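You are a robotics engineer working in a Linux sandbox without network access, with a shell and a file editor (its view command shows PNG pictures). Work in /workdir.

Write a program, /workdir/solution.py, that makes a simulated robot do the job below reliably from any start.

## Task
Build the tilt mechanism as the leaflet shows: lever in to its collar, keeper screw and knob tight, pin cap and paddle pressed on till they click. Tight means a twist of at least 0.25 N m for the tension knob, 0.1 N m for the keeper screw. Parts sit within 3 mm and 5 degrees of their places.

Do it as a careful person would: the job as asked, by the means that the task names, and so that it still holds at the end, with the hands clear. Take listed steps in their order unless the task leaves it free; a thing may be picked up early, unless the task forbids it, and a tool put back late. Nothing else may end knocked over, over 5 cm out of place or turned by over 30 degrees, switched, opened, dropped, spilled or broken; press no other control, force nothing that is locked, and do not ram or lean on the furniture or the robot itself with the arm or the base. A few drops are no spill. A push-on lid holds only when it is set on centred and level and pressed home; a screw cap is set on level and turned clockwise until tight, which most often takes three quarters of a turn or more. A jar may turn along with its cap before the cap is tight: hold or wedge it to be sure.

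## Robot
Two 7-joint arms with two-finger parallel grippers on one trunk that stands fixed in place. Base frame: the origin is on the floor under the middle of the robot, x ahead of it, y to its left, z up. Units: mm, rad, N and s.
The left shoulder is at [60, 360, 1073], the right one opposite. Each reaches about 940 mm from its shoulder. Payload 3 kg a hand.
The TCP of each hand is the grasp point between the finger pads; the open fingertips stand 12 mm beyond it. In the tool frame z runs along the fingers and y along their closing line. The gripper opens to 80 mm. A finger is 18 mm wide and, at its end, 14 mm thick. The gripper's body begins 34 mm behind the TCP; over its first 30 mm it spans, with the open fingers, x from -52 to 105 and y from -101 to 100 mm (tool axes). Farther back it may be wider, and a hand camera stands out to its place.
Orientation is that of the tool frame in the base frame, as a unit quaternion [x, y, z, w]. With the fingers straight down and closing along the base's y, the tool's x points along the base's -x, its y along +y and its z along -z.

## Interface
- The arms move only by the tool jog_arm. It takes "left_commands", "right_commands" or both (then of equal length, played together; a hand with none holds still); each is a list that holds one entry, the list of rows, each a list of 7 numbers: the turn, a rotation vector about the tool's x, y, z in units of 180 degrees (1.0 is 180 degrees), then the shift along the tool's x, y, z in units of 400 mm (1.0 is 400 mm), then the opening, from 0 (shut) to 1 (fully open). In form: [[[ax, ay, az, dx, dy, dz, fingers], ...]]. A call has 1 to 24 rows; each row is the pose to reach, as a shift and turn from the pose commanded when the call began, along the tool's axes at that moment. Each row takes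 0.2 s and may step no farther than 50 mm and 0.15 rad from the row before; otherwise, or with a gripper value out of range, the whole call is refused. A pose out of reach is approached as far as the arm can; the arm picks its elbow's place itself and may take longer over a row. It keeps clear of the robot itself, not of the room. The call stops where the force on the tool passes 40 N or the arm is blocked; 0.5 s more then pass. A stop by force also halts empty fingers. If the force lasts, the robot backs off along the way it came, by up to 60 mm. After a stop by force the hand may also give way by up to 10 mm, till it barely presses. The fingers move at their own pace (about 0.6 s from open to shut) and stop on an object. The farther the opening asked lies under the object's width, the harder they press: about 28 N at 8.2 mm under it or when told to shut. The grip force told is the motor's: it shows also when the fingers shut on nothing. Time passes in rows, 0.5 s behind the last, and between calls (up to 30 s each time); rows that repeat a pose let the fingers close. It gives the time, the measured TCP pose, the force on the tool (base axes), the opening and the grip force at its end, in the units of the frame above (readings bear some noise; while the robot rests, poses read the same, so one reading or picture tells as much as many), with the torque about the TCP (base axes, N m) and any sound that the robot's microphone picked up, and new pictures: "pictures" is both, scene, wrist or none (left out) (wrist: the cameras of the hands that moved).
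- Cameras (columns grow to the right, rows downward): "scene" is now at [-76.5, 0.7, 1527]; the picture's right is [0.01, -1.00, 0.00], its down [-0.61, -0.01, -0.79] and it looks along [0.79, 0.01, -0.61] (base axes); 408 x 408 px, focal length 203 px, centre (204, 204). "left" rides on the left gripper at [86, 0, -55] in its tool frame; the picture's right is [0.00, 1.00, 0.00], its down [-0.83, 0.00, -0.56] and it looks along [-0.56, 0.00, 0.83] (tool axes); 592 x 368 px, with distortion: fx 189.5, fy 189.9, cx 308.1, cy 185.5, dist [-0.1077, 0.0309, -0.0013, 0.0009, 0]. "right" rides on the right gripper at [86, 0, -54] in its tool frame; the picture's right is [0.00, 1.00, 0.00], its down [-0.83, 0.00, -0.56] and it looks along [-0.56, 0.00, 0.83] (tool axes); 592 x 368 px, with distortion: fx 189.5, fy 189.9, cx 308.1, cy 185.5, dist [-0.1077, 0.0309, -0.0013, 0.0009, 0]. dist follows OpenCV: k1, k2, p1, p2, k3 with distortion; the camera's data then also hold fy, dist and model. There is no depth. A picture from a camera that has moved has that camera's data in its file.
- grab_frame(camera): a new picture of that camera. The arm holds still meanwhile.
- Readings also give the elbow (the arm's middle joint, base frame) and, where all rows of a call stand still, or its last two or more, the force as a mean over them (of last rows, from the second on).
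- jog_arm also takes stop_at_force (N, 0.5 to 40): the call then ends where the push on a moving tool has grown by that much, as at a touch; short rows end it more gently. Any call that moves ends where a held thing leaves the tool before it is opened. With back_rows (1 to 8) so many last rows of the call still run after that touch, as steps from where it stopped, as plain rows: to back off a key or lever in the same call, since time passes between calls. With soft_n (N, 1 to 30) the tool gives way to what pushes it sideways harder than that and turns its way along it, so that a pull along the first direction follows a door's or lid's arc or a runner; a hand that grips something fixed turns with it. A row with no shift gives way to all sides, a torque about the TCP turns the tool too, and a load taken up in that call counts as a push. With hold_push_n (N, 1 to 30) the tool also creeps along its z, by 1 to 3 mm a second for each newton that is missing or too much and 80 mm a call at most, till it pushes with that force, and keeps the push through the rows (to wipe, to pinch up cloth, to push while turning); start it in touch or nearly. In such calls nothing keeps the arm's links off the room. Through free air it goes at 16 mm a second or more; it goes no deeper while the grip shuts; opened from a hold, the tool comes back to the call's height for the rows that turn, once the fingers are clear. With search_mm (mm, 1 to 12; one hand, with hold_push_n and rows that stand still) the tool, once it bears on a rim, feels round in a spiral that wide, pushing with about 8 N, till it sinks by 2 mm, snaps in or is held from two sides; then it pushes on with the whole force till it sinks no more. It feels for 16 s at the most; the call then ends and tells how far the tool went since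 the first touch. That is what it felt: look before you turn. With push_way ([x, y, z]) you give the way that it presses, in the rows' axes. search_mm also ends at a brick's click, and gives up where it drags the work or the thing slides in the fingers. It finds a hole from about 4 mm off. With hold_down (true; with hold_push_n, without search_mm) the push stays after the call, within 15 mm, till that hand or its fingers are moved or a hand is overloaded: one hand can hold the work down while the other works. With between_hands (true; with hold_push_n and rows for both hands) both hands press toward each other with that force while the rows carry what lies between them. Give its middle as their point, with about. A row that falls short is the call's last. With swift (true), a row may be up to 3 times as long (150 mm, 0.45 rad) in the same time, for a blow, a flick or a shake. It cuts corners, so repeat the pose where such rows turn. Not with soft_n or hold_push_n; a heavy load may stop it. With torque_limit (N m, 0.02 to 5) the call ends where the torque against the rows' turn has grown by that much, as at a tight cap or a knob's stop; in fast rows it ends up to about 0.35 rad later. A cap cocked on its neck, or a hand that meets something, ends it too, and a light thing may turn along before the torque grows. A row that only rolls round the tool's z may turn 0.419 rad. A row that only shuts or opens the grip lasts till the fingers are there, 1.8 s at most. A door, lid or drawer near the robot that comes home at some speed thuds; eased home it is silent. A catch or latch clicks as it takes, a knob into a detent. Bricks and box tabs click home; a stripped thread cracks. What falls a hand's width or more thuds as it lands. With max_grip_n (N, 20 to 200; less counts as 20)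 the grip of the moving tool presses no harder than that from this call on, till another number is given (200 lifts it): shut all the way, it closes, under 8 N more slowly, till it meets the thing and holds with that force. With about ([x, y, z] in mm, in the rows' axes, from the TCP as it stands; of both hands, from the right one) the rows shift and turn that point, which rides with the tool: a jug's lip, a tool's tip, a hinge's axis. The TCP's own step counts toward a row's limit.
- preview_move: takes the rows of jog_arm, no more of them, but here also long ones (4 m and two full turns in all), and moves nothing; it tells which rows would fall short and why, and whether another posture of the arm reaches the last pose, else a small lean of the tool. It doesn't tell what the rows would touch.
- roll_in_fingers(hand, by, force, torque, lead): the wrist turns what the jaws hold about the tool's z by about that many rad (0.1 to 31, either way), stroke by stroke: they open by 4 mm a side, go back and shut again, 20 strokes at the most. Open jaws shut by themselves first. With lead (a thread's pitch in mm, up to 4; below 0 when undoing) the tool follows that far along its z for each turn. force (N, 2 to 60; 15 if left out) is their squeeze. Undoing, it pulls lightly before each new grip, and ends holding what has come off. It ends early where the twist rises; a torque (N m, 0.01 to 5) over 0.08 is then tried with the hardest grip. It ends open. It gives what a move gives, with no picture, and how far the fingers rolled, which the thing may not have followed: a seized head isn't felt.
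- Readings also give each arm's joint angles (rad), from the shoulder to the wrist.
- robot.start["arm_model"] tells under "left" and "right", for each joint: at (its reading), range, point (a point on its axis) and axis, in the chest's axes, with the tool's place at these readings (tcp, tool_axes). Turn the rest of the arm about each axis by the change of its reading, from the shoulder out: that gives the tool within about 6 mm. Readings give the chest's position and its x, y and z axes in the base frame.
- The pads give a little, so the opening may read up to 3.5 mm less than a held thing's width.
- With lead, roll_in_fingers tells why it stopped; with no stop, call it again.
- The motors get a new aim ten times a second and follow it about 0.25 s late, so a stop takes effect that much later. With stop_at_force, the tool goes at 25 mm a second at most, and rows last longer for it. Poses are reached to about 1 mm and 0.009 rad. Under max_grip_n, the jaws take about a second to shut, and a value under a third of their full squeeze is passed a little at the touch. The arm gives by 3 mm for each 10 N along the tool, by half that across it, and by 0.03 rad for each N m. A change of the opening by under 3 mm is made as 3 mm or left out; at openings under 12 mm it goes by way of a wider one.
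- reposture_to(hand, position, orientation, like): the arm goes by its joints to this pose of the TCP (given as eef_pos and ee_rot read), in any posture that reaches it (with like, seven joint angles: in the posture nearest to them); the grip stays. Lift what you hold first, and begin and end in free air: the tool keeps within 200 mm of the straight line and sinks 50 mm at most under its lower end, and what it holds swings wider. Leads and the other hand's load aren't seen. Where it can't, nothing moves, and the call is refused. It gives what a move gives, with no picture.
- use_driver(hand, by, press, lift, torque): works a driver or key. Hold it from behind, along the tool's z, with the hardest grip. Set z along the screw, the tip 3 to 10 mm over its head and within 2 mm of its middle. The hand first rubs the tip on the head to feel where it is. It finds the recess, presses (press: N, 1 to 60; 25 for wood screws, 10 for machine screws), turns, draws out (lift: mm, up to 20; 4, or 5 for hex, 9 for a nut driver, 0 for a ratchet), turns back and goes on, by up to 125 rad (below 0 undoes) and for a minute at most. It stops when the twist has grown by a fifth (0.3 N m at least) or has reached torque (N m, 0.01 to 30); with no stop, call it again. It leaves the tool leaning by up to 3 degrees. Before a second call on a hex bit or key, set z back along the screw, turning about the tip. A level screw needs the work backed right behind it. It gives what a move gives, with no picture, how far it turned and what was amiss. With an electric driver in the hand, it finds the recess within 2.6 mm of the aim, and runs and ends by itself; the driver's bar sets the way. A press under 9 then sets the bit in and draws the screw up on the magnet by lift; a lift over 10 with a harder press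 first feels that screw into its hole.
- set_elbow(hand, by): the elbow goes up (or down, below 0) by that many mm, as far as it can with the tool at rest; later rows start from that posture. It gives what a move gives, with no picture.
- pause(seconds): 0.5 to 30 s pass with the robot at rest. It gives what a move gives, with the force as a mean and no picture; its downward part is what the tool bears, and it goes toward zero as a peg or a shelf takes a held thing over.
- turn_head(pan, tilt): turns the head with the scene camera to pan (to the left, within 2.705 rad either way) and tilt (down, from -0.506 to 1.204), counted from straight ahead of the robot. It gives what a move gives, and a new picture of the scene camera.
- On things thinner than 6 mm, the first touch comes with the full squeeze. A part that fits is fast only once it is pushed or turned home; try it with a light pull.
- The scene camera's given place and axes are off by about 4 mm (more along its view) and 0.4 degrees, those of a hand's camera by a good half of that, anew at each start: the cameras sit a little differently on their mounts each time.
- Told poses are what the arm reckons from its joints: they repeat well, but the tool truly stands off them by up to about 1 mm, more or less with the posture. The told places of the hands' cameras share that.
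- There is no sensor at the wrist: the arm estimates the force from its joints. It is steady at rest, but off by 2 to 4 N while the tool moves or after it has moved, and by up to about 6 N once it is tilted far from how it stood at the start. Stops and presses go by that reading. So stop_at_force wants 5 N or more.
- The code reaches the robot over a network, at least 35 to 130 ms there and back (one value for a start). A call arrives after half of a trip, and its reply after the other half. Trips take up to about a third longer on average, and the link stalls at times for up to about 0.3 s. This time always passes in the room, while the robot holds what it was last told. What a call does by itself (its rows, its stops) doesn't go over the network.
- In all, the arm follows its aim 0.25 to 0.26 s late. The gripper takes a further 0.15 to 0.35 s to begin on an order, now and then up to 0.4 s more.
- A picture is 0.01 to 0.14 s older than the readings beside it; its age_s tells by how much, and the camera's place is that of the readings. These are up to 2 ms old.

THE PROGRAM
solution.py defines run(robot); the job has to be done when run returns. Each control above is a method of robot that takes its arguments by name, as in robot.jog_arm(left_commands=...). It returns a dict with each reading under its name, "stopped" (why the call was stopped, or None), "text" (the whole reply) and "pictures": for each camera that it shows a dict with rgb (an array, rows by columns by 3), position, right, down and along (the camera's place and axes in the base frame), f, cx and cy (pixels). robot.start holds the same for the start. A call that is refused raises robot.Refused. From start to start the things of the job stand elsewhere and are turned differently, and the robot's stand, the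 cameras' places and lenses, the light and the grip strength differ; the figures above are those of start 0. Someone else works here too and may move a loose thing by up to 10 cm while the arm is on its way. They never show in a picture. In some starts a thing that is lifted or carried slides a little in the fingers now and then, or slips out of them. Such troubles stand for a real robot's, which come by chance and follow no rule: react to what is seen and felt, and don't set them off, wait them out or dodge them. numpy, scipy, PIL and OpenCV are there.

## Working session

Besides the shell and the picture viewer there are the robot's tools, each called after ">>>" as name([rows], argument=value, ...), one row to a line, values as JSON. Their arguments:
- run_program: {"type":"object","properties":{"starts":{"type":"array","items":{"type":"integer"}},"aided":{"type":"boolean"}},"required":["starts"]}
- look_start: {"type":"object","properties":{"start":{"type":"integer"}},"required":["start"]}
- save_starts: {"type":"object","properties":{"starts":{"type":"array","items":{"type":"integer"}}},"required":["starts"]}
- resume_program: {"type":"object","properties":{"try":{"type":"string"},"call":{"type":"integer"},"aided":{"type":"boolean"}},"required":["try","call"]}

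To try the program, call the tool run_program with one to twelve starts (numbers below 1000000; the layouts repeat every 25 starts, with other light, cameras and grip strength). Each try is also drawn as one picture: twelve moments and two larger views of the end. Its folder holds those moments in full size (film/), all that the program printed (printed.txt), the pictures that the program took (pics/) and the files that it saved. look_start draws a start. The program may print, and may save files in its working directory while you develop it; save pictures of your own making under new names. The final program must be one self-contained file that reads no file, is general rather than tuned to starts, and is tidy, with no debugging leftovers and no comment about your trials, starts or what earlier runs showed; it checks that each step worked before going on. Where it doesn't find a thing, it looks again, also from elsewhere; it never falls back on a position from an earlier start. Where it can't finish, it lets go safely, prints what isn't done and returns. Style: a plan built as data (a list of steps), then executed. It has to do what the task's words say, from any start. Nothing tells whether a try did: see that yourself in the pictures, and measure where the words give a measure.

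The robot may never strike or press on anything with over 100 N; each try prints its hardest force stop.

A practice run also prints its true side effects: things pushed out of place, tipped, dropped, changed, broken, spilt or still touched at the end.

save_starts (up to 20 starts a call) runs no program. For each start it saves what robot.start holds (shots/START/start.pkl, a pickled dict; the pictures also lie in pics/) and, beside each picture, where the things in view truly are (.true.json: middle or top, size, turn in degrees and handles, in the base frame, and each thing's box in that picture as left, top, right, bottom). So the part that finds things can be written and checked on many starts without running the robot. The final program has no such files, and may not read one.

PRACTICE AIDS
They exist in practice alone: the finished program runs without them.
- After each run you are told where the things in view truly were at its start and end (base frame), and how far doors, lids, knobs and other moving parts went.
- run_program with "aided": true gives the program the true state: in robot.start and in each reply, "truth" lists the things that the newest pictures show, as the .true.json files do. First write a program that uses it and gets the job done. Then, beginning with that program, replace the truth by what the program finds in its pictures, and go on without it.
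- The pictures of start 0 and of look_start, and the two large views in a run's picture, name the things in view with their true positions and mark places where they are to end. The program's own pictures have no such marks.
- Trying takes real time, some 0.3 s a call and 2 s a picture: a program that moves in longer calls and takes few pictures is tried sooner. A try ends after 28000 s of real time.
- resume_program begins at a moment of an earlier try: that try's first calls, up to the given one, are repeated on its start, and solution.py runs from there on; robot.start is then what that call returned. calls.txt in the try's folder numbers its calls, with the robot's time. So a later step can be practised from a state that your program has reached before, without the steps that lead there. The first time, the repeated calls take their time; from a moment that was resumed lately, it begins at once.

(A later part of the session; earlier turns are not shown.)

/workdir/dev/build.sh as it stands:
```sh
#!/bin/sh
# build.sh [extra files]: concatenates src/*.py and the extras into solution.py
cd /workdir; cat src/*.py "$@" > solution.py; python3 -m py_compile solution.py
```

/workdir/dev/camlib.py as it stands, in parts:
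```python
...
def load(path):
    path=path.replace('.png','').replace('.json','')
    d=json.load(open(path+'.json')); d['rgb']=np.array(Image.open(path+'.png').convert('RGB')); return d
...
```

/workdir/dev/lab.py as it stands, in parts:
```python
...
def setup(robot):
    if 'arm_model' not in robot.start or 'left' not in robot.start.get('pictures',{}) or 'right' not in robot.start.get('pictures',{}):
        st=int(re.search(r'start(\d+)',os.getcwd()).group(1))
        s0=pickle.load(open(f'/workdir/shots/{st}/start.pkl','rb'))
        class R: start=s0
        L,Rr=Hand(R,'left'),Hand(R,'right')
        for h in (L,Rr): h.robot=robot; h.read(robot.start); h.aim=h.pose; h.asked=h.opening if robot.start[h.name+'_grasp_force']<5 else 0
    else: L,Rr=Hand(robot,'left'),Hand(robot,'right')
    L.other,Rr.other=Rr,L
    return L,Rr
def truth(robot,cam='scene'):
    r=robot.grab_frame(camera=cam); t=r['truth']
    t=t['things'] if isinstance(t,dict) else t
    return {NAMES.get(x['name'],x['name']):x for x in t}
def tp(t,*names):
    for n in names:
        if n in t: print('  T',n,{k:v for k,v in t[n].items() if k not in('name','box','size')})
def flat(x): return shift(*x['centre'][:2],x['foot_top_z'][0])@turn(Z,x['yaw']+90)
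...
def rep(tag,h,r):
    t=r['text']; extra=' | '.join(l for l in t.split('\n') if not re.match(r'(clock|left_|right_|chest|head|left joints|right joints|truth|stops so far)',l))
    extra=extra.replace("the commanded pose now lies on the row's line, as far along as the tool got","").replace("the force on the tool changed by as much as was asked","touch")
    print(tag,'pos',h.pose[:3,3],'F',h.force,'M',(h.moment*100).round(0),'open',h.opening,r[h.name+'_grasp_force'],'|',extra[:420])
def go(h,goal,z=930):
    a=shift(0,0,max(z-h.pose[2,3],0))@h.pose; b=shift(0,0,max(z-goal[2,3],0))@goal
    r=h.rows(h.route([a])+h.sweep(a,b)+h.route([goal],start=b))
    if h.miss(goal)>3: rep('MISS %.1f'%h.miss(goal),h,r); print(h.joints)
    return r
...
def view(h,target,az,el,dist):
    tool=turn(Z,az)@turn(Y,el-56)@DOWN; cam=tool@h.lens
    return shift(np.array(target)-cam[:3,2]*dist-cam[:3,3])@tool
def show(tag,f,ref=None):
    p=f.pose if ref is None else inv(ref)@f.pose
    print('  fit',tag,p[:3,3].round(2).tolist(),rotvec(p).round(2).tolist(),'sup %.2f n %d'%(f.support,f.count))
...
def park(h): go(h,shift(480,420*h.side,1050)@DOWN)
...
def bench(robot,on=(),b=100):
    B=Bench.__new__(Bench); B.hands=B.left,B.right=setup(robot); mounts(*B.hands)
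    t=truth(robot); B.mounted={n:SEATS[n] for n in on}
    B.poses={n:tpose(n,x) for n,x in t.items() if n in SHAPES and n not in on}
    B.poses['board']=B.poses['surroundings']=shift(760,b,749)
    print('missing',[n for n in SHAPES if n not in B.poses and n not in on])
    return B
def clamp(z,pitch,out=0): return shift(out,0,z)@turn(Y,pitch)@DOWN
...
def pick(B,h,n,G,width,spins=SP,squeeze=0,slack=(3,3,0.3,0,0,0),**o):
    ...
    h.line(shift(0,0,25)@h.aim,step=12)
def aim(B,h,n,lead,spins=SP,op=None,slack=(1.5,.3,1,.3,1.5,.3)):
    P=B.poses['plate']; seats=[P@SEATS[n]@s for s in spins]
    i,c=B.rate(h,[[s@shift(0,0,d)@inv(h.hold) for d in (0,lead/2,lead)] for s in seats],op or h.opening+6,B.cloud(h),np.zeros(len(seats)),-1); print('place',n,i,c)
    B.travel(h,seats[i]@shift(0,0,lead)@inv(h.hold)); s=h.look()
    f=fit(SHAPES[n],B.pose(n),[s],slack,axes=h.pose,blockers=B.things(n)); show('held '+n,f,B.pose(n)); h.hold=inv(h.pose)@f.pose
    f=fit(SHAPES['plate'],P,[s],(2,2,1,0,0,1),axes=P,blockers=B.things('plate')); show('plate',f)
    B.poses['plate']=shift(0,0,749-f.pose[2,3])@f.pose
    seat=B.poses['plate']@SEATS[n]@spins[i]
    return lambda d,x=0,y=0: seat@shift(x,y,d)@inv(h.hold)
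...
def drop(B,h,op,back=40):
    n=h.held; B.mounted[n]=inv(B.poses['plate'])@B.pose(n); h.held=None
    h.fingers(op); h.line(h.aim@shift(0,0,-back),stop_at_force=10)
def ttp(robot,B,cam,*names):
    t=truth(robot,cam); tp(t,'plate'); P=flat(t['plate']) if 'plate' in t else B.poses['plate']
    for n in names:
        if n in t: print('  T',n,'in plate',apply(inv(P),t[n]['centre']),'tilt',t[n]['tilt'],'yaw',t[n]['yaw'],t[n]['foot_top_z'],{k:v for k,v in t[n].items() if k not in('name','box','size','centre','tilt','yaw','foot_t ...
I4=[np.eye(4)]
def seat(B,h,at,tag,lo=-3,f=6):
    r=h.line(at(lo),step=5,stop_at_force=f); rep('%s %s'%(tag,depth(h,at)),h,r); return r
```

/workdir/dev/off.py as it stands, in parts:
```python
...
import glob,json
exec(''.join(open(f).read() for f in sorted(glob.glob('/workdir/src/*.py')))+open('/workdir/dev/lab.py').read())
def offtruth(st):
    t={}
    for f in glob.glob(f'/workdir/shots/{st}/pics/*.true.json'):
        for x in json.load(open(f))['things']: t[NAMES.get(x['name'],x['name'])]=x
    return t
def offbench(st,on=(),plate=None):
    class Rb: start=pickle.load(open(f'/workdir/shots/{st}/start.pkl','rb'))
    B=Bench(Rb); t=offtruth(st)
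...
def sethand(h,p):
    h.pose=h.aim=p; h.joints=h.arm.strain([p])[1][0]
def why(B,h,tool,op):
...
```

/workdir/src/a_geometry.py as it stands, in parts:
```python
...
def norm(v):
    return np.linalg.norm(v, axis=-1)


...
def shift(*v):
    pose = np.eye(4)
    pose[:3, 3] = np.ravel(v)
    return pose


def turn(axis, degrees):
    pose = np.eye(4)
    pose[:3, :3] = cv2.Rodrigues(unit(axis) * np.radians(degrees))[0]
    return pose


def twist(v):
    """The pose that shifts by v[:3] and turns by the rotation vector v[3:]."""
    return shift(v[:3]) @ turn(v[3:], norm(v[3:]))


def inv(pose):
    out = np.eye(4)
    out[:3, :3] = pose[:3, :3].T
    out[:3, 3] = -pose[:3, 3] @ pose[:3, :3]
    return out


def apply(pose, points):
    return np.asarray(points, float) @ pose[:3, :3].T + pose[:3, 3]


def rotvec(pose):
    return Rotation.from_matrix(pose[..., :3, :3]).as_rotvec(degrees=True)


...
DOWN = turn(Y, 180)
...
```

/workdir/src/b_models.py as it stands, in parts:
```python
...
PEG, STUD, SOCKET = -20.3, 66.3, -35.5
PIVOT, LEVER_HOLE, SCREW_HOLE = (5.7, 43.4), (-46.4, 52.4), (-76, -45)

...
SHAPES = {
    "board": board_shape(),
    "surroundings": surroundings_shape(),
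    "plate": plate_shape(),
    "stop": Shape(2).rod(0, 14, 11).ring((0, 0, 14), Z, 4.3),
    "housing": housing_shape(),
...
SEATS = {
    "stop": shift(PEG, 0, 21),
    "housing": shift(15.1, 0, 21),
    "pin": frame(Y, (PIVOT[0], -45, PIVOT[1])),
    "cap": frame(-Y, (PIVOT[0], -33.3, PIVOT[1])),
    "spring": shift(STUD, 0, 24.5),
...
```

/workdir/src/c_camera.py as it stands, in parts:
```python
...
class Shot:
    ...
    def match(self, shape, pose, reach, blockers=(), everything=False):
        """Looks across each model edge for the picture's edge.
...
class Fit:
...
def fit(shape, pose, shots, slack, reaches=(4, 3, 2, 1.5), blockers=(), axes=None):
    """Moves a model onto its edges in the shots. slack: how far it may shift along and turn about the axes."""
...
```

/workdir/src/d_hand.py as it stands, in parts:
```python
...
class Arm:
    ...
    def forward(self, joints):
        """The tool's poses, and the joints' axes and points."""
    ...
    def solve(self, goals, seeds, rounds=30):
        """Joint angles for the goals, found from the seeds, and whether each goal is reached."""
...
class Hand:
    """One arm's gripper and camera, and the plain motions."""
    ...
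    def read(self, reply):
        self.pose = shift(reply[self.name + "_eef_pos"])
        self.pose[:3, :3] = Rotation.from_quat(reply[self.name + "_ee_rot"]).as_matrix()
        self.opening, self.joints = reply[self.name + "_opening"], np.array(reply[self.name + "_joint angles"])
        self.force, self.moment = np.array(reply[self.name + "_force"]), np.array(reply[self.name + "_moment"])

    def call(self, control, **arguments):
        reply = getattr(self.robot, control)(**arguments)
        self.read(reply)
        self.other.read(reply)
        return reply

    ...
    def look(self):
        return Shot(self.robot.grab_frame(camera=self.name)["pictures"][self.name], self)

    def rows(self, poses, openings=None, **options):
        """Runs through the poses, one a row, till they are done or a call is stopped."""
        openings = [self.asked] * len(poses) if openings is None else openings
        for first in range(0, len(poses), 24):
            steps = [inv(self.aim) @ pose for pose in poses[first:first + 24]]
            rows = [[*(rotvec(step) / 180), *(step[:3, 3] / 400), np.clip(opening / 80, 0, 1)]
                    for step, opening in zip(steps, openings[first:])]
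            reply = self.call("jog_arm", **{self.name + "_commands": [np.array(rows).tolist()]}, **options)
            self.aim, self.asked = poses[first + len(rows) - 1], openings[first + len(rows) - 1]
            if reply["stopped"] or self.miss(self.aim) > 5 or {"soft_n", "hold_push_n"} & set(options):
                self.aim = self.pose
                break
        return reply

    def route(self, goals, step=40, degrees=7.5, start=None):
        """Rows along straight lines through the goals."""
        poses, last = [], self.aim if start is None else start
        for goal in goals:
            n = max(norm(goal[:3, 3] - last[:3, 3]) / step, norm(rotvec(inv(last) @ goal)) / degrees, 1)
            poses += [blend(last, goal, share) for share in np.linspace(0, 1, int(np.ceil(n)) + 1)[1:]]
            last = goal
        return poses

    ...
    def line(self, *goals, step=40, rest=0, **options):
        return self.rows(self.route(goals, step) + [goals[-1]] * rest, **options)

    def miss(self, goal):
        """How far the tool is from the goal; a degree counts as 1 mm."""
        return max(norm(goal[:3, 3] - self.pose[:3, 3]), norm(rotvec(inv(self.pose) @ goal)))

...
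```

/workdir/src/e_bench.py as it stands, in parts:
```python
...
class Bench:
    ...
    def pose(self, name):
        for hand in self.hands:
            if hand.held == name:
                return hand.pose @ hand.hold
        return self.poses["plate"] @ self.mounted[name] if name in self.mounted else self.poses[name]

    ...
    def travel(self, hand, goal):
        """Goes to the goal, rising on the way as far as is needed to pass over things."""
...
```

>>> run_program(starts=[19], aided=true)

```text
start 19: the program ran to its end; ended at 127 s after 75 calls; force stops 0; side effects: none; picture: runs/014_start19/film.png
truly, at the start (base frame, mm): mechanism plate middle [790.0, 140.0, 790.0], turned -90.0 degrees; rubber stop middle [664.0, 470.0, 756.0], turned -90.0 degrees; rocker housing middle [695.0, 300.0, 787.0], turned -90.0 degrees; pivot pin middle [626.0, 421.0, 763.0], turned -180.0 degrees; tension spring middle [841.0, 361.0, 769.0], turned -8.0 degrees; spring sleeve middle [701.0, 560.0, 765.0], turned 137.0 degrees; spring washer middle [755.0, 425.0, 758.0], turned -90.0 degrees; height lever middle [621.0, -90.0, 763.0], turned -180.0 degrees; lever keeper middle [779.0, -214.0, 769.0], turned 77.0 degrees; short gas lift middle [682.0, -140.0, 777.0], turned 0.0 degrees; pin cap middle [795.0, -282.0, 757.0], turned 83.0 degrees; tension knob middle [784.0, 514.0, 770.0], turned -113.0 degrees; height paddle middle [763.0, -149.0, 757.0], turned 94.0 degrees; cross screwdriver middle [835.0, -150.0, 764.0], turned -90.0 degrees
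truly, at the end (base frame, mm): mechanism plate middle [692.0, 156.0, 790.0], turned -99.0 degrees; rocker housing middle [706.0, 154.0, 808.0], turned -99.0 degrees; pivot pin middle [698.0, 156.0, 791.0], turned 171.0 degrees; tension spring middle [841.0, 361.0, 769.0], turned -8.0 degrees; spring sleeve middle [701.0, 561.0, 765.0], turned 137.0 degrees; spring washer middle [755.0, 425.0, 758.0], turned -90.0 degrees; height lever middle [620.0, -90.0, 763.0], turned 180.0 degrees; short gas lift middle [681.0, -140.0, 777.0], turned 0.0 degrees; pin cap middle [690.0, 111.0, 791.0], turned -9.0 degrees; tension knob middle [784.0, 514.0, 770.0], turned -113.0 degrees; mechanism parts board middle [760.0, 100.0, 757.0], turned -90.0 degrees; cross screwdriver middle [835.0, -150.0, 764.0], turned -90.0 degrees; leaflet middle [1076.0, 97.0, 873.0], turned -88.0 degrees
 [ 0.4  0.3 -1.8] M [ -3. -13.  -6.] open 39.0 43.3 | stopped in row 15 (left hand): touch; 
  T plate {'centre': [690.0, 152.0, 790.0], 'yaw': -100.0, 'tilt': 0, 'foot_top_z': [749.0, 831.0]}
  T housing in plate [14.3 -0.5 59. ] tilt 0 yaw -100.0 [770.0, 847.0] {}
pick pin 0 0.6529828369381696
  fit pin [-0.82, 0.47, 0.02] [-69.25, 69.3, 69.25] sup 0.63 n 102
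grip pos [624.7 471.6 767.6] F [-1.5  0.5 -1.9] M [-15. -32.  23.] open 14.4 43.0 | 
place pin 0 1.9947868279900982
  fit held pin [-1.48, 0.57, 0.08] [0.13, 0.75, 0.03] sup 0.52 n 114
  fit plate [689.91, 152.22, 749.09] [-0.0, 0.0, -10.07] sup 0.59 n 491
pin [-0.7  0.4 -0.4] pos [704.  200.8 797.6] F [ 2.2  2.8 -0.4] M [ -9.   0. -20.] open 14.4 43.1 | 
  T plate {'centre': [690.0, 151.0, 790.0], 'yaw': -100.0, 'tilt': 1, 'foot_top_z': [746.0, 834.0]}
  T pin in plate [ 5.9  1.  46. ] tilt 91 yaw 164.0 [782.0, 802.0] {}
  T housing in plate [14.3 -0.5 63. ] tilt 1 yaw -100.0 [769.0, 849.0] {}
pick cap 1 0.4730396597224604
  fit cap [0.37, -0.05, -0.04] [-0.0, -0.0, -0.0] sup 0.65 n 91
grip pos [ 795.  -281.7  765.9] F [0.7 2.  1. ] M [-10.  14.   1.] open 15.6 43.3 | 
place cap 0 2.968370164843642
  fit held cap [0.19, 0.04, 0.71] [-0.01, -0.2, 0.0] sup 0.51 n 46
  fit plate [690.56, 150.97, 749.36] [-0.0, 0.0, -10.19] sup 0.30 n 531
cap [ 0.9 -0.2  1.8] pos [687.2  99.4 792. ] F [ 0.1  0.7 -0.6] M [ -7. -13.  10.] open 15.6 42.7 | stopped in row 7 (right hand): touch; 
[-0.9  0.6 -2.2] [704.5 201.8 797.2]
cap [ 0.1 -0.  -0.2] pos [687.8 101.3 792.7] F [ 0.3 -0.9 -0.1] M [-1. -6. 13.] open 15.6 43.2 | stopped in row 4 (right hand): touch; 
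[-1.4  0.2 -2.9] [704.8 203.7 797.4]
cap [ 0.1  0.4 -0.7] pos [688.3 101.8 792.8] F [ -7.3 -13.9   1.5] M [ -7. -12.  24.] open 15.6 42.9 | 
[ 0.8  1.1 -4.5] [705.1 204.1 797.4]
cap [ 0.3  2.  -4.9] pos [690.6 105.6 792.6] F [ -7.4 -18.1   1.3] M [-17. -18.  17.] open 15.6 42.8 | 
[ 2.5  5.2 -2.8] [706.6 207.8 797.5]
  T plate {'centre': [692.0, 156.0, 790.0], 'yaw': -99.0, 'tilt': 0, 'foot_top_z': [749.0, 831.0]}
  T pin in plate [ 6.6  3.1 43. ] tilt 90 yaw 171.0 [783.0, 802.0] {}
  T cap in plate [  6.6 -41.5  44. ] tilt 90 yaw -9.0 [782.0, 803.0] {}
  T plate {'centre': [692.0, 156.0, 790.0], 'yaw': -99.0, 'tilt': 0, 'foot_top_z': [749.0, 831.0]}
  T pin in plate [ 5.9  0.9 42. ] tilt 90 yaw 171.0 [782.0, 801.0] {}
  T cap in plate [  5.1 -44.8  42. ] tilt 90 yaw -9.0 [781.0, 801.0] {}
  T housing in plate [14.1  0.2 59. ] tilt 0 yaw -99.0 [770.0, 847.0] {}
```

```bash
cd /workdir; head -24 runs/014*/printed.txt | cut -c1-300
```

```text
missing ['screw']
pick plate 0 0.4829460255878615
  fit plate [0.08, 0.39, -0.02] [-0.0, 0.0, 0.0] sup 0.55 n 677
grip pos [785.1 140.  803.8] F [-0.6  0.7 -0.2] M [-63. -34. -17.] open 65.9 42.7 | 
down pos [685.3 152.7 804.1] F [  1.7   0.2 -15.3] M [-11.  15. -12.] open 65.9 42.6 | stopped in row 5 (left hand): touch; 
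pick stop 1 0.4193023570157706
  fit stop [0.08, 0.27, -0.01] [0.0, -0.0, 0.0] sup 0.77 n 74
grip pos [663.4 469.8 764. ] F [-0.5  0.5  0.5] M [ 6.  1. -5.] open 20.3 4.8 | 
place stop 20 2.8792819348652934
  fit held stop [1.15, 0.02, 0.37] [0.0, -0.52, 0.0] sup 0.45 n 40
  fit plate [690.62, 151.63, 749.15] [0.0, 0.0, -10.09] sup 0.53 n 574
stop [0.2 0.2 5.5] pos [670.  156.7 790.1] F [ 0.3 -0.1 -1.4] M [ 12.   3. -32.] open 20.7 6.9 | stopped in row 11 (left hand): touch; 
  T plate {'centre': [690.0, 152.0, 790.0], 'yaw': -100.0, 'tilt': 0, 'foot_top_z': [749.0, 831.0]}
  T stop in plate [-20.2  -0.5  28. ] tilt 0 yaw -176.0 [770.0, 784.0] {}
pick housing 0 1.4412249115857871
  fit housing [-0.19, -0.28, 0.09] [-0.0, -0.0, -0.15] sup 0.49 n 352
grip pos [658.9 299.3 815.1] F [-0.5  1.   1.3] M [  4. -36.   2.] open 39.0 43.2 | 
place housing 0 0.19595865487149283
  fit held housing [-0.93, 0.46, 0.57] [-0.15, 0.28, 0.16] sup 0.27 n 312
  fit plate [690.06, 152.19, 748.98] [-0.0, 0.0, -10.12] sup 0.57 n 443
housing [ 0.3 -0.7  1. ] pos [670.4 154.2 836.4] F [ 0.4  0.3 -1.8] M [ -3. -13.  -6.] open 39.0 43.3 | stopped in row 15 (left hand): touch; 
  T plate {'centre': [690.0, 152.0, 790.0], 'yaw': -100.0, 'tilt': 0, 'foot_top_z': [749.0, 831.0]}
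  T housing in plate [14.3 -0.5 59. ] tilt 0 yaw -100.0 [770.0, 847.0] {}
pick pin 0 0.6529828369381696
```

```bash
cd /workdir
grep -n "" runs/014_start19/calls.txt | sed -n 56,75p | tr '\n' ';'
python3 - <<'E'
s=open('/workdir/src/d_hand.py').read()
a=s.index('    def rows(self'); b=s.index('    def route(')
s=s[:a]+'''    def rows(self, poses, openings=None, partner=None, **options):
        """Runs through the poses, one a row, till they are done or a call is stopped. partner: the other hand's."""
        jobs = [(self, poses, openings or [self.asked] * len(poses))]
        jobs += [(self.other, partner, [self.other.asked] * len(poses))] if partner else []
        for first in range(0, len(poses), 24):
            commands, last = {}, min(first + 24, len(poses)) - 1
            for hand, goals, widths in jobs:
                steps = [inv(hand.aim) @ goal for goal in goals[first:last + 1]]
                rows = [[*(rotvec(step) / 180), *(step[:3, 3] / 400), np.clip(width / 80, 0, 1)]
                        for step, width in zip(steps, widths[first:])]
                commands[hand.name + "_commands"] = [np.array(rows).tolist()]
            reply = self.call("jog_arm", **commands, **options)
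            ended = reply["stopped"] or self.miss(poses[last]) > 5 or {"soft_n", "hold_push_n"} & set(options)
            for hand, goals, widths in jobs:
                hand.aim, hand.asked = hand.pose if ended else goals[last], widths[last]
            if ended:
                break
        return reply

'''+s[b:]
open('/workdir/src/d_hand.py','w').write(s)
s=open('/workdir/src/b_models.py').read()
s=s.replace("(5.7, 43.4), (-46.4, 52.4)","(5.8, 43), (-46.2, 52)")
open('/workdir/src/b_models.py','w').write(s)
s=open('/workdir/dev/lab.py').read()
s=s.replace("slack=(1.5,.3,1,.3,1.5,.3))","slack=(1,.3,.5,.2,.4,.2))")
open('/workdir/dev/lab.py','w').write(s)
E
```

```text
56:56 101.4 s jog_arm;57:57 102.6 s jog_arm;58:58 108.4 s jog_arm;59:59 110.4 s jog_arm;60:60 112.3 s jog_arm;61:61 112.3 s grab_frame;62:62 113.4 s jog_arm;63:63 113.4 s grab_frame;64:64 115.4 s jog_arm;65:65 116.8 s jog_arm;66:66 118.0 s jog_arm;67:67 119.1 s jog_arm;68:68 119.2 s grab_frame;69:69 120.7 s jog_arm;70:70 122.9 s jog_arm;71:71 124.9 s jog_arm;72:72 127.0 s jog_arm;73:73 127.1 s grab_frame;74:74 127.1 s grab_frame;75:75 127.2 s grab_frame;
```

```bash
cd /workdir && cat > dev/exp6.py <<'E'

def run(robot):
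    B=bench(robot,['stop','housing']); L,R=B.hands
    B.poses.pop('pin',None); B.poses.pop('cap',None)
    L.held,L.hold=('pin',inv(clamp(95,-50,-4))); R.held,R.hold=('cap',inv(clamp(17,-28)))
    v=B.poses['plate'][:3,1]
    for k in range(4):
        n=4
        r=R.rows([shift(v*i)@R.aim for i in range(1,n+1)]+[shift(v*n)@R.aim],partner=[shift(-v*i)@L.aim for i in range(1,n+1)]+[shift(-v*n)@L.aim],stop_at_force=30); rep('cap',R,r); print(L.force,L.pose[:3,3],(L.pose-R.pose)[:3,3]@v)
        if 'click' in r['text'] or r['stopped']: break
    ttp(robot,B,'right','pin','cap')
    drop(B,R,28); drop(B,L,28); R.look()
    ttp(robot,B,'right','pin','cap','housing')
    B.poses['plate']=flat(truth(robot)['plate'])
    B.mounted['pin']=SEATS['pin']; B.mounted['cap']=SEATS['cap']
    B.park(R)
    pick(B,L,'spring',clamp(36,-15),34)
    at=aim(B,L,'spring',64); seat(B,L,at,'spring'); drop(B,L,44); ttp(robot,B,'left','spring'); B.mounted['spring']=SEATS['spring']
    p=B.poses['sleeve']; go(L,view(L,p[:3,3],-20,56,170)); s1=L.look(); go(L,view(L,p[:3,3],30,56,170)); s2=L.look()
    f=fit(SHAPES['sleeve'],p,[s1,s2],(3,3,3,8,8,8)); show('sleeve',f); B.poses['sleeve']=f.pose
    pick(B,L,'sleeve',clamp(36,0),46,slack=(1,1,1,1,1,1))
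    at=aim(B,L,'sleeve',64); seat(B,L,at,'sleeve'); drop(B,L,56); ttp(robot,B,'left','sleeve'); B.mounted['sleeve']=SEATS['sleeve']
    pick(B,L,'washer',clamp(11,0),34)
    at=aim(B,L,'washer',24); seat(B,L,at,'washer'); drop(B,L,44); ttp(robot,B,'left','washer'); B.mounted['washer']=SEATS['washer']
    pick(B,L,'knob',clamp(32,0),52)
    at=aim(B,L,'knob',20); seat(B,L,at,'knob',-8); ttp(robot,B,'left','knob','washer','spring')
E
dev/build.sh dev/lab.py dev/exp6.py
```

```text
(no output)
```

>>> resume_program(try="014_start19", call=65, aided=true)

```text
start 19: the program ran to its end; ended at 241 s after 70 calls; force stops 0; side effects: tilt knob is still touched; picture: runs/015_start19/film.png
truly, at the start (base frame, mm): mechanism plate middle [790.0, 140.0, 790.0], turned -90.0 degrees; rubber stop middle [664.0, 470.0, 756.0], turned -90.0 degrees; rocker housing middle [695.0, 300.0, 787.0], turned -90.0 degrees; pivot pin middle [626.0, 421.0, 763.0], turned -180.0 degrees; tension spring middle [841.0, 361.0, 769.0], turned -8.0 degrees; spring sleeve middle [701.0, 560.0, 765.0], turned 137.0 degrees; spring washer middle [755.0, 425.0, 758.0], turned -90.0 degrees; height lever middle [621.0, -90.0, 763.0], turned -180.0 degrees; lever keeper middle [779.0, -214.0, 769.0], turned 77.0 degrees; short gas lift middle [682.0, -140.0, 777.0], turned 0.0 degrees; pin cap middle [795.0, -282.0, 757.0], turned 83.0 degrees; tension knob middle [784.0, 514.0, 770.0], turned -113.0 degrees; height paddle middle [763.0, -149.0, 757.0], turned 94.0 degrees; cross screwdriver middle [835.0, -150.0, 764.0], turned -90.0 degrees
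truly, at the end (base frame, mm): mechanism plate middle [690.0, 150.0, 790.0], turned -100.0 degrees; rocker housing middle [705.0, 147.0, 808.0], turned -100.0 degrees; pivot pin middle [697.0, 150.0, 791.0], turned 170.0 degrees; tension spring middle [755.0, 139.0, 794.0], turned -169.0 degrees; spring sleeve middle [756.0, 139.0, 792.0], turned 5.0 degrees; spring washer middle [754.0, 139.0, 816.0], turned -130.0 degrees; height lever middle [621.0, -90.0, 763.0], turned -180.0 degrees; lever keeper middle [779.0, -214.0, 769.0], turned 77.0 degrees; short gas lift middle [681.0, -140.0, 777.0], turned 0.0 degrees; pin cap middle [689.0, 107.0, 791.0], turned -10.0 degrees; tension knob middle [756.0, 139.0, 851.0], turned -138.0 degrees; keeper screw middle [798.0, -340.0, 753.0], turned -9.0 degrees; height paddle middle [763.0, -149.0, 757.0], turned 101.0 degrees; mechanism parts board middle [760.0, 100.0, 757.0], turned -90.0 degrees; cross screwdriver middle [835.0, -150.0, 764.0], turned -90.0 degrees; leaflet middle [1076.0, 97.0, 873.0], turned -88.0 degrees
.7 138.2 808.3] F [-0.9 -0.6 -0.7] M [  4. -11.  -6.] open 33.9 42.7 | stopped in row 14 (left hand): touch; 
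  T plate {'centre': [690.0, 150.0, 790.0], 'yaw': -100.0, 'tilt': 0, 'foot_top_z': [749.0, 831.0]}
  T spring in plate [66.1 -0.5 45. ] tilt 0 yaw -169.0 [774.0, 814.0] {}
  fit sleeve [700.95, 554.26, 747.7] [-15.43, 15.3, 89.06] sup 0.51 n 220
pick sleeve 0 0.6320084085218773
  fit sleeve [-0.27, 0.31, -0.37] [-15.73, 15.27, 89.08] sup 0.34 n 105
grip pos [699.1 566.5 780.7] F [ 0.1 -0.3 -1.4] M [-3. -6. -4.] open 44.1 43.5 | 
place sleeve 22 0.6258493730734218
  fit held sleeve [0.22, 0.18, -0.12] [0.01, 0.05, 0.0] sup 0.23 n 99
  fit plate [690.19, 149.66, 748.71] [0.0, -0.0, -10.03] sup 0.60 n 312
sleeve [ 0.6 -0.5  0.8] pos [756.2 138.6 809.9] F [ 0.7 -1.  -0.6] M [ 13.   0. -11.] open 44.1 43.7 | stopped in row 14 (left hand): touch; 
  T plate {'centre': [690.0, 150.0, 790.0], 'yaw': -100.0, 'tilt': 0, 'foot_top_z': [749.0, 831.0]}
  T sleeve in plate [66.9  0.6 43. ] tilt 0 yaw 5.0 [774.0, 811.0] {}
pick washer 2 0.42990790340882223
  fit washer [0.52, 0.62, 0.05] [0.0, -0.0, -0.0] sup 0.54 n 92
grip pos [755.3 426.1 767.2] F [ 0.7 -1.4  0.3] M [22. -5. 17.] open 33.5 43.3 | 
place washer 0 2.2851304266342822
  fit held washer [0.87, 0.18, 0.36] [0.02, -0.07, 0.0] sup 0.51 n 76
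  fit plate [690.06, 150.21, 749.1] [0.0, -0.0, -10.14] sup 0.79 n 241
washer [0.3 0.1 2.1] pos [754.8 139.  826.4] F [1.1 0.2 0. ] M [-13.  16.   2.] open 33.5 43.1 | stopped in row 6 (left hand): touch; 
  T plate {'centre': [690.0, 150.0, 790.0], 'yaw': -100.0, 'tilt': 0, 'foot_top_z': [749.0, 831.0]}
  T washer in plate [64.9  0.3 67. ] tilt 0 yaw -130.0 [814.0, 819.0] {}
pick knob 1 0.44300353512526003
  fit knob [-1.09, -0.81, -0.02] [0.0, -0.0, 0.0] sup 0.20 n 66
grip pos [782.9 513.6 781.1] F [0.7 0.8 0.4] M [-7. -3. -2.] open 53.8 42.8 | 
place knob 0 -0.01377631261226267
  fit held knob [0.18, -0.0, 0.17] [0.01, -0.03, 0.0] sup 0.18 n 93
  fit plate [690.12, 150.25, 748.76] [0.0, 0.0, -10.14] sup 0.74 n 268
knob [-0.8 -0.3 11.1] pos [754.7 138.8 861.5] F [-0.5 -0.8 -0.6] M [-2. 21. -1.] open 53.8 42.7 | stopped in row 4 (left hand): touch; 
  T plate {'centre': [690.0, 150.0, 790.0], 'yaw': -100.0, 'tilt': 0, 'foot_top_z': [749.0, 831.0]}
  T knob in plate [ 66.9   0.6 102. ] tilt 0 yaw -138.0 [829.0, 872.0] {}
  T washer in plate [64.9  0.3 67. ] tilt 0 yaw -130.0 [814.0, 819.0] {}
  T spring in plate [65.9  0.5 45. ] tilt 0 yaw -169.0 [774.0, 814.0] {}
```

```bash
cd /workdir; head -24 runs/015*/printed.txt | cut -c1-300
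```

```text
missing ['screw']
cap pos [687.7 101.5 792.4] F [-1.8 -7.4 -1.2] M [ 1. -7. 16.] open 15.6 43.3 | 
[-0.3  6.1 -2.4] [704.9 203.5 797.4] 103.43713946311641
cap pos [687.8 101.5 792.3] F [ -7.9 -16.2   0.6] M [ 8. -7. 26.] open 15.6 43.4 | 
[ 0.3 11.7 -3.2] [704.9 203.4 797.5] 103.32129387004852
cap pos [687.9 101.6 792.2] F [-14.2 -24.9   2.8] M [  8. -10.  27.] open 15.6 42.8 | 
[ 0.8 17.6 -3.7] [705.2 203.2 797.5] 103.06058117967824
cap pos [689.3 102.7 792.3] F [-17.3 -30.4   3.8] M [-10. -13.  31.] open 15.6 42.6 | heard: snap
[ 2.9 24.8 -3.5] [705.7 203.2 797.7] 101.82100929146456
  T plate {'centre': [691.0, 153.0, 790.0], 'yaw': -100.0, 'tilt': 0, 'foot_top_z': [749.0, 831.0]}
  T pin in plate [ 6.7  2.2 43. ] tilt 90 yaw 169.0 [783.0, 801.0] {}
  T cap in plate [  7.3 -41.4  43. ] tilt 90 yaw -9.0 [781.0, 803.0] {}
  T plate {'centre': [690.0, 150.0, 790.0], 'yaw': -100.0, 'tilt': 0, 'foot_top_z': [749.0, 831.0]}
  T pin in plate [ 6.9  1.2 42. ] tilt 90 yaw 170.0 [782.0, 801.0] {}
  T cap in plate [  6.5 -42.5  42. ] tilt 90 yaw -10.0 [780.0, 803.0] {}
  T housing in plate [15.3 -0.3 59. ] tilt 0 yaw -100.0 [770.0, 847.0] {}
pick spring 23 0.4505855887623581
  fit spring [0.57, -0.02, -0.01] [-0.0, 0.0, 0.0] sup 0.51 n 123
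grip pos [841.6 360.6 783.2] F [1.4 0.3 0.2] M [-11.  13.   1.] open 34.3 42.9 | 
place spring 13 0.5845189338654357
  fit held spring [0.89, -0.11, 0.62] [0.0, -0.03, 0.0] sup 0.34 n 81
  fit plate [689.28, 149.58, 748.56] [0.0, -0.0, -10.13] sup 0.61 n 469
spring [0.6 0.  1.2] pos [754.7 138.2 808.3] F [-0.9 -0.6 -0.7] M [  4. -11.  -6.] open 33.9 42.7 | stopped in row 14 (left hand): touch; 
  T plate {'centre': [690.0, 150.0, 790.0], 'yaw': -100.0, 'tilt': 0, 'foot_top_z': [749.0, 831.0]}
```

```bash
cd /workdir
tail -1 runs/015_start19/calls.txt
cat > dev/exp7.py <<'E'

def run(robot):
    B=bench(robot,['stop','housing','pin','cap','spring','sleeve','washer','knob']); L,R=B.hands
    for k in range(4):
        r=L.call('roll_in_fingers',hand='left',by=31,force=30,torque=0.4,lead=1.25); rep('roll',L,r); print(r['clock'],[k for k in r if not re.match('left|right|chest',k)],r['stopped'])
        ttp(robot,B,'left','knob','washer')
        if r['stopped'] or 'twist' in r['text']: break
    L.aim=L.pose; L.asked=L.opening; L.line(shift(0,0,60)@L.aim); L.look(); B.park(L)
    B.mounted['knob']=shift(STUD,0,70)
    pick(B,R,'lever',clamp(125,-70,-2),8,I4,slack=(2,2,.3,0,0,1))
    at=aim(B,R,'lever',86,I4); seat(B,R,at,'lever',-3,8); ttp(robot,B,'right','lever'); drop(B,R,24); R.look(); ttp(robot,B,'right','lever')
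E
dev/build.sh dev/lab.py dev/exp7.py
```

```text
135 240.5 s grab_frame
```

>>> resume_program(try="015_start19", call=135, aided=true)

```text
start 19: the program crashed; ended at 425 s after 10 calls; force stops 0; side effects: none; picture: runs/016_start19/film.png
truly, at the start (base frame, mm): mechanism plate middle [790.0, 140.0, 790.0], turned -90.0 degrees; rubber stop middle [664.0, 470.0, 756.0], turned -90.0 degrees; rocker housing middle [695.0, 300.0, 787.0], turned -90.0 degrees; pivot pin middle [626.0, 421.0, 763.0], turned -180.0 degrees; tension spring middle [841.0, 361.0, 769.0], turned -8.0 degrees; spring sleeve middle [701.0, 560.0, 765.0], turned 137.0 degrees; spring washer middle [755.0, 425.0, 758.0], turned -90.0 degrees; height lever middle [621.0, -90.0, 763.0], turned -180.0 degrees; lever keeper middle [779.0, -214.0, 769.0], turned 77.0 degrees; short gas lift middle [682.0, -140.0, 777.0], turned 0.0 degrees; pin cap middle [795.0, -282.0, 757.0], turned 83.0 degrees; tension knob middle [784.0, 514.0, 770.0], turned -113.0 degrees; height paddle middle [763.0, -149.0, 757.0], turned 94.0 degrees; cross screwdriver middle [835.0, -150.0, 764.0], turned -90.0 degrees
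truly, at the end (base frame, mm): mechanism plate middle [691.0, 150.0, 790.0], turned -100.0 degrees; rocker housing middle [705.0, 147.0, 808.0], turned -100.0 degrees; pivot pin middle [697.0, 150.0, 791.0], turned 170.0 degrees; tension spring middle [755.0, 138.0, 794.0], turned -169.0 degrees; spring sleeve middle [756.0, 139.0, 792.0], turned 5.0 degrees; spring washer middle [754.0, 139.0, 816.0], turned -130.0 degrees; height lever middle [621.0, -90.0, 763.0], turned -180.0 degrees; lever keeper middle [779.0, -214.0, 769.0], turned 77.0 degrees; short gas lift middle [681.0, -140.0, 777.0], turned 0.0 degrees; pin cap middle [689.0, 107.0, 791.0], turned -10.0 degrees; tension knob middle [755.0, 139.0, 840.0], turned -18.0 degrees; height paddle middle [763.0, -149.0, 757.0], turned 101.0 degrees
missing []
roll pos [754.7 138.5 858.5] F [ 1.6 -0.5  0.2] M [ 5.  5. -5.] open 68.2 0.0 | fingers rolled: 19.548 | strokes: 7
309.2 ['stopped', 'text', 'clock', 'head pan, tilt', 'fingers rolled', 'strokes', 'truth', 'pictures'] None
  T plate {'centre': [691.0, 150.0, 790.0], 'yaw': -100.0, 'tilt': 0, 'foot_top_z': [749.0, 831.0]}
  T knob in plate [64.1 -0.9 95. ] tilt 0 yaw 178.0 [823.0, 865.0] {}
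  T washer in plate [64.   0.1 67. ] tilt 0 yaw -130.0 [814.0, 819.0] {}
roll pos [754.4 139.  855.3] F [ 0.  -1.5 -1.6] M [  6. -19. -16.] open 67.5 0.0 | fingers rolled: 15.708 | strokes: 6
374.0 ['stopped', 'text', 'clock', 'head pan, tilt', 'fingers rolled', 'strokes', 'truth', 'pictures'] None
  T plate {'centre': [691.0, 150.0, 790.0], 'yaw': -100.0, 'tilt': 0, 'foot_top_z': [749.0, 831.0]}
  T knob in plate [64.1 -0.9 92. ] tilt 0 yaw -7.0 [820.0, 862.0] {}
roll pos [754.7 138.6 854.3] F [-0.8 -0.6 -0.7] M [ 20. -14.   2.] open 66.7 0.0 | fingers rolled: 6.336 | strokes: 5 | stopped: the twist at the wrist rose to the torque asked for
420.6 ['stopped', 'text', 'clock', 'head pan, tilt', 'fingers rolled', 'strokes', 'truth', 'pictures'] the twist at the wrist rose to the torque asked for
  T plate {'centre': [691.0, 150.0, 790.0], 'yaw': -100.0, 'tilt': 0, 'foot_top_z': [749.0, 831.0]}
  T knob in plate [64.9  0.3 91. ] tilt 0 yaw -18.0 [819.0, 861.0] {}
pick lever None inf
Traceback (most recent call last):
  File "solution.py", line 882, in run
    pick(B,R,'lever',clamp(125,-70,-2),8,I4,slack=(2,2,.3,0,0,1))
    ~~~~^^^^^^^^^^^^^^^^^^^^^^^^^^^^^^^^^^^^^^^^^^^^^^^^^^^^^^^^^
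  File "solution.py", line 844, in pick
    h.asked=op; B.travel(h,shift(0,0,50)@tools[i]); s=h.look()
                                         ~~~~~^^^
TypeError: list indices must be integers or slices, not NoneType
```

```bash
cd /workdir; head -14 runs/016*/printed.txt | cut -c1-600
```

```text
missing []
roll pos [754.7 138.5 858.5] F [ 1.6 -0.5  0.2] M [ 5.  5. -5.] open 68.2 0.0 | fingers rolled: 19.548 | strokes: 7
309.2 ['stopped', 'text', 'clock', 'head pan, tilt', 'fingers rolled', 'strokes', 'truth', 'pictures'] None
  T plate {'centre': [691.0, 150.0, 790.0], 'yaw': -100.0, 'tilt': 0, 'foot_top_z': [749.0, 831.0]}
  T knob in plate [64.1 -0.9 95. ] tilt 0 yaw 178.0 [823.0, 865.0] {}
  T washer in plate [64.   0.1 67. ] tilt 0 yaw -130.0 [814.0, 819.0] {}
roll pos [754.4 139.  855.3] F [ 0.  -1.5 -1.6] M [  6. -19. -16.] open 67.5 0.0 | fingers rolled: 15.708 | strokes: 6
374.0 ['stopped', 'text', 'clock', 'head pan, tilt', 'fingers rolled', 'strokes', 'truth', 'pictures'] None
  T plate {'centre': [691.0, 150.0, 790.0], 'yaw': -100.0, 'tilt': 0, 'foot_top_z': [749.0, 831.0]}
  T knob in plate [64.1 -0.9 92. ] tilt 0 yaw -7.0 [820.0, 862.0] {}
roll pos [754.7 138.6 854.3] F [-0.8 -0.6 -0.7] M [ 20. -14.   2.] open 66.7 0.0 | fingers rolled: 6.336 | strokes: 5 | stopped: the twist at the wrist rose to the torque asked for
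420.6 ['stopped', 'text', 'clock', 'head pan, tilt', 'fingers rolled', 'strokes', 'truth', 'pictures'] the twist at the wrist rose to the torque asked for
  T plate {'centre': [691.0, 150.0, 790.0], 'yaw': -100.0, 'tilt': 0, 'foot_top_z': [749.0, 831.0]}
  T knob in plate [64.9  0.3 91. ] tilt 0 yaw -18.0 [819.0, 861.0] {}
```

```bash
cd /workdir
tail -1 runs/016_start19/calls.txt
cat > dev/exp8.py <<'E'

def run(robot):
    B=bench(robot,['stop','housing','pin','cap','spring','sleeve','washer','knob']); L,R=B.hands
    pick(B,R,'lever',clamp(125,-75,-4),8,slack=(2,2,.3,0,0,1))
    at=aim(B,R,'lever',86); seat(B,R,at,'lever',-3,8); ttp(robot,B,'right','lever'); drop(B,R,24); R.look(); ttp(robot,B,'right','lever')
    B.mounted['lever']=SEATS['lever']
    pick(B,R,'keeper',shift(-13.5,0,38)@turn(Z,-90)@turn(Y,-10)@DOWN,25,I4,slack=(2,2,.3,0,0,3))
    at=aim(B,R,'keeper',28,I4); seat(B,R,at,'keeper',-3,8); ttp(robot,B,'right','keeper'); drop(B,R,34); R.look(); ttp(robot,B,'right','keeper','lever')
    B.mounted['keeper']=SEATS['keeper']
    P=B.poses['plate']
    for az,el,d in ((80,45,110),(30,60,110),(80,20,130)):
        try: B.travel(R,view(R,apply(P,(-76,-45,62)),az,el,d)); R.look()
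        except Trouble as e: print(e)
    for az,el,d in ((0,56,125),(60,56,125),(-60,56,125),(0,80,140)):
        try: B.travel(R,view(R,(798,-340,753),az,el,d)); R.look()
        except Trouble as e: print(e)
    tp(truth(robot,'right'),'screw')
E
dev/build.sh dev/lab.py dev/exp8.py
```

```text
145 424.9 s jog_arm
```

>>> resume_program(try="016_start19", call=145, aided=true)

```text
start 19: the program crashed; ended at 425 s after 1 calls; force stops 0; side effects: none; picture: runs/017_start19/film.png
truly, at the start (base frame, mm): mechanism plate middle [790.0, 140.0, 790.0], turned -90.0 degrees; rubber stop middle [664.0, 470.0, 756.0], turned -90.0 degrees; rocker housing middle [695.0, 300.0, 787.0], turned -90.0 degrees; pivot pin middle [626.0, 421.0, 763.0], turned -180.0 degrees; tension spring middle [841.0, 361.0, 769.0], turned -8.0 degrees; spring sleeve middle [701.0, 560.0, 765.0], turned 137.0 degrees; spring washer middle [755.0, 425.0, 758.0], turned -90.0 degrees; height lever middle [621.0, -90.0, 763.0], turned -180.0 degrees; lever keeper middle [779.0, -214.0, 769.0], turned 77.0 degrees; short gas lift middle [682.0, -140.0, 777.0], turned 0.0 degrees; pin cap middle [795.0, -282.0, 757.0], turned 83.0 degrees; tension knob middle [784.0, 514.0, 770.0], turned -113.0 degrees; height paddle middle [763.0, -149.0, 757.0], turned 94.0 degrees; cross screwdriver middle [835.0, -150.0, 764.0], turned -90.0 degrees
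truly, at the end (base frame, mm): mechanism plate middle [691.0, 150.0, 790.0], turned -100.0 degrees; rocker housing middle [705.0, 147.0, 808.0], turned -100.0 degrees; pivot pin middle [697.0, 150.0, 791.0], turned 170.0 degrees; tension spring middle [755.0, 138.0, 794.0], turned -169.0 degrees; spring sleeve middle [756.0, 139.0, 792.0], turned 5.0 degrees; spring washer middle [754.0, 139.0, 816.0], turned -130.0 degrees; height lever middle [621.0, -90.0, 763.0], turned -180.0 degrees; lever keeper middle [779.0, -214.0, 769.0], turned 77.0 degrees; short gas lift middle [681.0, -140.0, 777.0], turned 0.0 degrees; pin cap middle [689.0, 107.0, 791.0], turned -10.0 degrees; tension knob middle [755.0, 139.0, 840.0], turned -18.0 degrees; keeper screw middle [798.0, -340.0, 753.0], turned -9.0 degrees; height paddle middle [763.0, -149.0, 757.0], turned 101.0 degrees
missing ['screwdriver']
pick lever None inf
Traceback (most recent call last):
  File "solution.py", line 876, in run
    pick(B,R,'lever',clamp(125,-75,-4),8,slack=(2,2,.3,0,0,1))
    ~~~~^^^^^^^^^^^^^^^^^^^^^^^^^^^^^^^^^^^^^^^^^^^^^^^^^^^^^^
  File "solution.py", line 844, in pick
    h.asked=op; B.travel(h,shift(0,0,50)@tools[i]); s=h.look()
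                                         ~~~~~^^^
TypeError: list indices must be integers or slices, not NoneType
```

```bash
cd /workdir; head -8 runs/017*/printed.txt | cut -c1-600;  ls runs/017*/pics/*.png | sed 's#.*/##' | tr '\n' ' '
```

```text
missing ['screwdriver']
pick lever None inf
Traceback (most recent call last):
  File "solution.py", line 876, in run
184_scene.png 
```

```bash
cd /workdir && cat > tmp/t.py <<'E'
exec(open('/workdir/dev/off.py').read())
P=shift(690,150,749)@turn(Z,-10)
B=offbench(19,['stop','housing','pin','cap','spring','sleeve','washer','knob'],P); L,R=B.hands
for G in (clamp(125,-75,-4),clamp(125,-90,-4),clamp(140,-90,-4)):
  for a in (-15,0,15): print(a); why(B,R,B.pose('lever')@turn(Z,a)@G,22)
E
python3 tmp/t.py
```

```text
-15
strain [0.3] [[0.3, 0.75, 0.07, 1.78, 0.4, 0.81, 1.64]] links [ 588.7 -164.8  981. ]
    lever 7.2
    gas lift -20.3
    paddle 12.1
    board -2.5
    other 40 floor -2.4761303258702583
0
strain [0.2] [[0.31, 0.68, 0.1, 1.98, 0.45, 0.42, 1.56]] links [ 533.1 -157.2  967.2]
    lever 7.5
    gas lift -7.4
    board 11.0
    other 40 floor 3.6413845390723054
15
strain [0.3] [[0.29, 0.68, 0.19, 2.11, 0.56, 0.03, 1.4]] links [ 483.6 -143.6  941.4]
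    lever 7.7
    gas lift 6.9
    other 40 floor -2.4761303258702583
-15
strain [1.6] [[0.39, 0.78, 0.01, 1.7, 0.12, 0.91, 1.89]] links [ 595.  -132.5  988.3]
    lever 7.2
    gas lift -7.1
    board 9.5
    other 40 floor -0.5842530683911491
0
strain [2.7] [[0.45, 0.69, -0.02, 1.93, 0.02, 0.53, 1.98]] links [ 540.4 -140.1  973.9]
    lever 7.5
    gas lift -1.7
    other 40 floor 5.600000000000023
15
strain [3.5] [[0.67, 0.68, -0.22, 2.09, 0.05, 0.16, 2.04]] links [ 490.6 -144.5  946.4]
    lever 7.7
    gas lift 13.4
    other 40 floor -0.5842530683911491
-15
strain [1.4] [[0.37, 0.76, 0.01, 1.73, 0.11, 0.9, 1.87]] links [ 594.4 -145.8  988.5]
    lever 7.2
    gas lift -17.5
    paddle 10.9
    board -3.3
    other 40 floor -0.5842530683911491
0
strain [2.4] [[0.43, 0.68, -0.02, 1.95, 0.03, 0.51, 1.96]] links [ 539.6 -153.1  973.9]
    lever 7.5
    gas lift -2.4
    board 6.5
    other 40 floor 5.600000000000023
15
strain [3.5] [[0.63, 0.67, -0.2, 2.11, 0.02, 0.14, 2.04]] links [ 490.6 -159.5  946.4]
    lever 7.7
    gas lift 13.4
    board 7.6
    other 40 floor -0.5842530683911491
```

```bash
cd /workdir && cat >> dev/off.py <<'E'
class Mock:
    """ideal kinematic robot for dry runs"""
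    class Refused(Exception): pass
    def __init__(s,st):
        s.start=pickle.load(open(f'/workdir/shots/{st}/start.pkl','rb')); s.h={n:Hand(s,n) for n in('left','right')}; s.t=0; s.n=0; s.width=None
    def reply(s,stopped=None):
        r={'stopped':stopped,'text':'','clock':s.t,'pictures':{},'truth':[]}; s.n+=1
        for n,h in s.h.items():
            r.update({n+'_eef_pos':h.pose[:3,3],n+'_ee_rot':Rotation.from_matrix(h.pose[:3,:3]).as_quat(),n+'_opening':h.opening,n+'_joint angles':h.joints,n+'_force':[0,0,0],n+'_moment':[0,0,0],n+'_grasp_force':0})
        return r
    def jog_arm(s,left_commands=None,right_commands=None,**o):
        for n,c in (('left',left_commands),('right',right_commands)):
            if not c: continue
            h=s.h[n]; base=last=h.pose; assert len(c[0])<=24
            for row in c[0]:
                row=np.array(row); p=base@twist(np.r_[row[3:6]*400,row[:3]*180]); d=inv(last)@p; rv=rotvec(d)
                assert norm(d[:3,3])<=50.01 and (norm(rv)<=8.6 or (norm(rv[:2])<1e-3 and norm(rv)<=24)),(d,rv)
                s.t+=max(.2,norm(d[:3,3])/25) if 'stop_at_force' in o else .2
                q,ok=h.arm.solve(p[None],h.joints); h.joints=q[0]; last=p; h.pose=p if ok[0] else h.arm.forward(q)[0][0]
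            h.opening=row[6]*80 if row[6]>0 else (s.width() if s.width else 10)
        s.t+=.6; return s.reply()
    def grab_frame(s,camera):
        r=s.reply(); p=dict(s.start['pictures'][camera])
        if camera!='scene':
            c=s.h[camera].pose@s.h[camera].lens; p.update(position=c[:3,3],right=c[:3,0],down=c[:3,1],along=c[:3,2])
        r['pictures']={camera:p}; return r
    def __getattr__(s,k):
        if k in('pause','roll_in_fingers'): return lambda **a: s.reply('the twist' if k!='pause' else None)
        raise AttributeError(k)
def dry(file,st,plate=None,hands=None):
    g=globals(); exec(open(file).read(),g); M=Mock(st); t=offtruth(st)
    t.setdefault('screw',{'centre':[798,-340,753],'tilt':76,'yaw':-9,'foot_top_z':[749,759]})
    if plate: t['plate'].update(centre=[*plate[:2],790],yaw=plate[2]-90)
    for n,h in M.h.items(): sethand(h,shift(470,420*h.side,1040)@DOWN if not hands or n not in hands else hands[n])
    def setup(robot):
        L,R=Hand(M,'left'),Hand(M,'right'); L.other,R.other=R,L
        for h in (L,R): h.read(M.reply()); h.aim=h.pose
        return L,R
    g.update(setup=setup,truth=lambda *a:t,mounts=lambda *a:None,fit=lambda sh,p,*a,**k:Fit(p,1,1,np.zeros(6)),show=lambda *a:None,tp=lambda *a:None,ttp=lambda *a:None,rep=lambda *a:None)
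    run(M); print('dry ok',M.t,M.n)
E
python3 - <<'E'
s=open('/workdir/dev/exp8.py').read()
s=s.replace("pick(B,R,'lever',clamp(125,-75,-4),8,slack","pick(B,R,'lever',clamp(118,90,6.5),5,[turn(Z,a) for a in np.arange(0,360,7.5)],slack")
s=s.replace("at=aim(B,R,'lever',86)","at=aim(B,R,'lever',86,[turn(Z,a) for a in np.arange(0,360,7.5)])")
open('/workdir/dev/exp8.py','w').write(s)
E
python3 -c "exec(open('dev/off.py').read()); dry('dev/exp8.py',19,(691,150,-10))"
```

```text
missing []
pick lever 25 0.654546130445682
place lever 28 0.5773735838890586
pick keeper 0 1.1213996142583724
place keeper 0 1.349292281201966
the right hand did not get through: out of reach
dry ok 75.37317753264459 46
```

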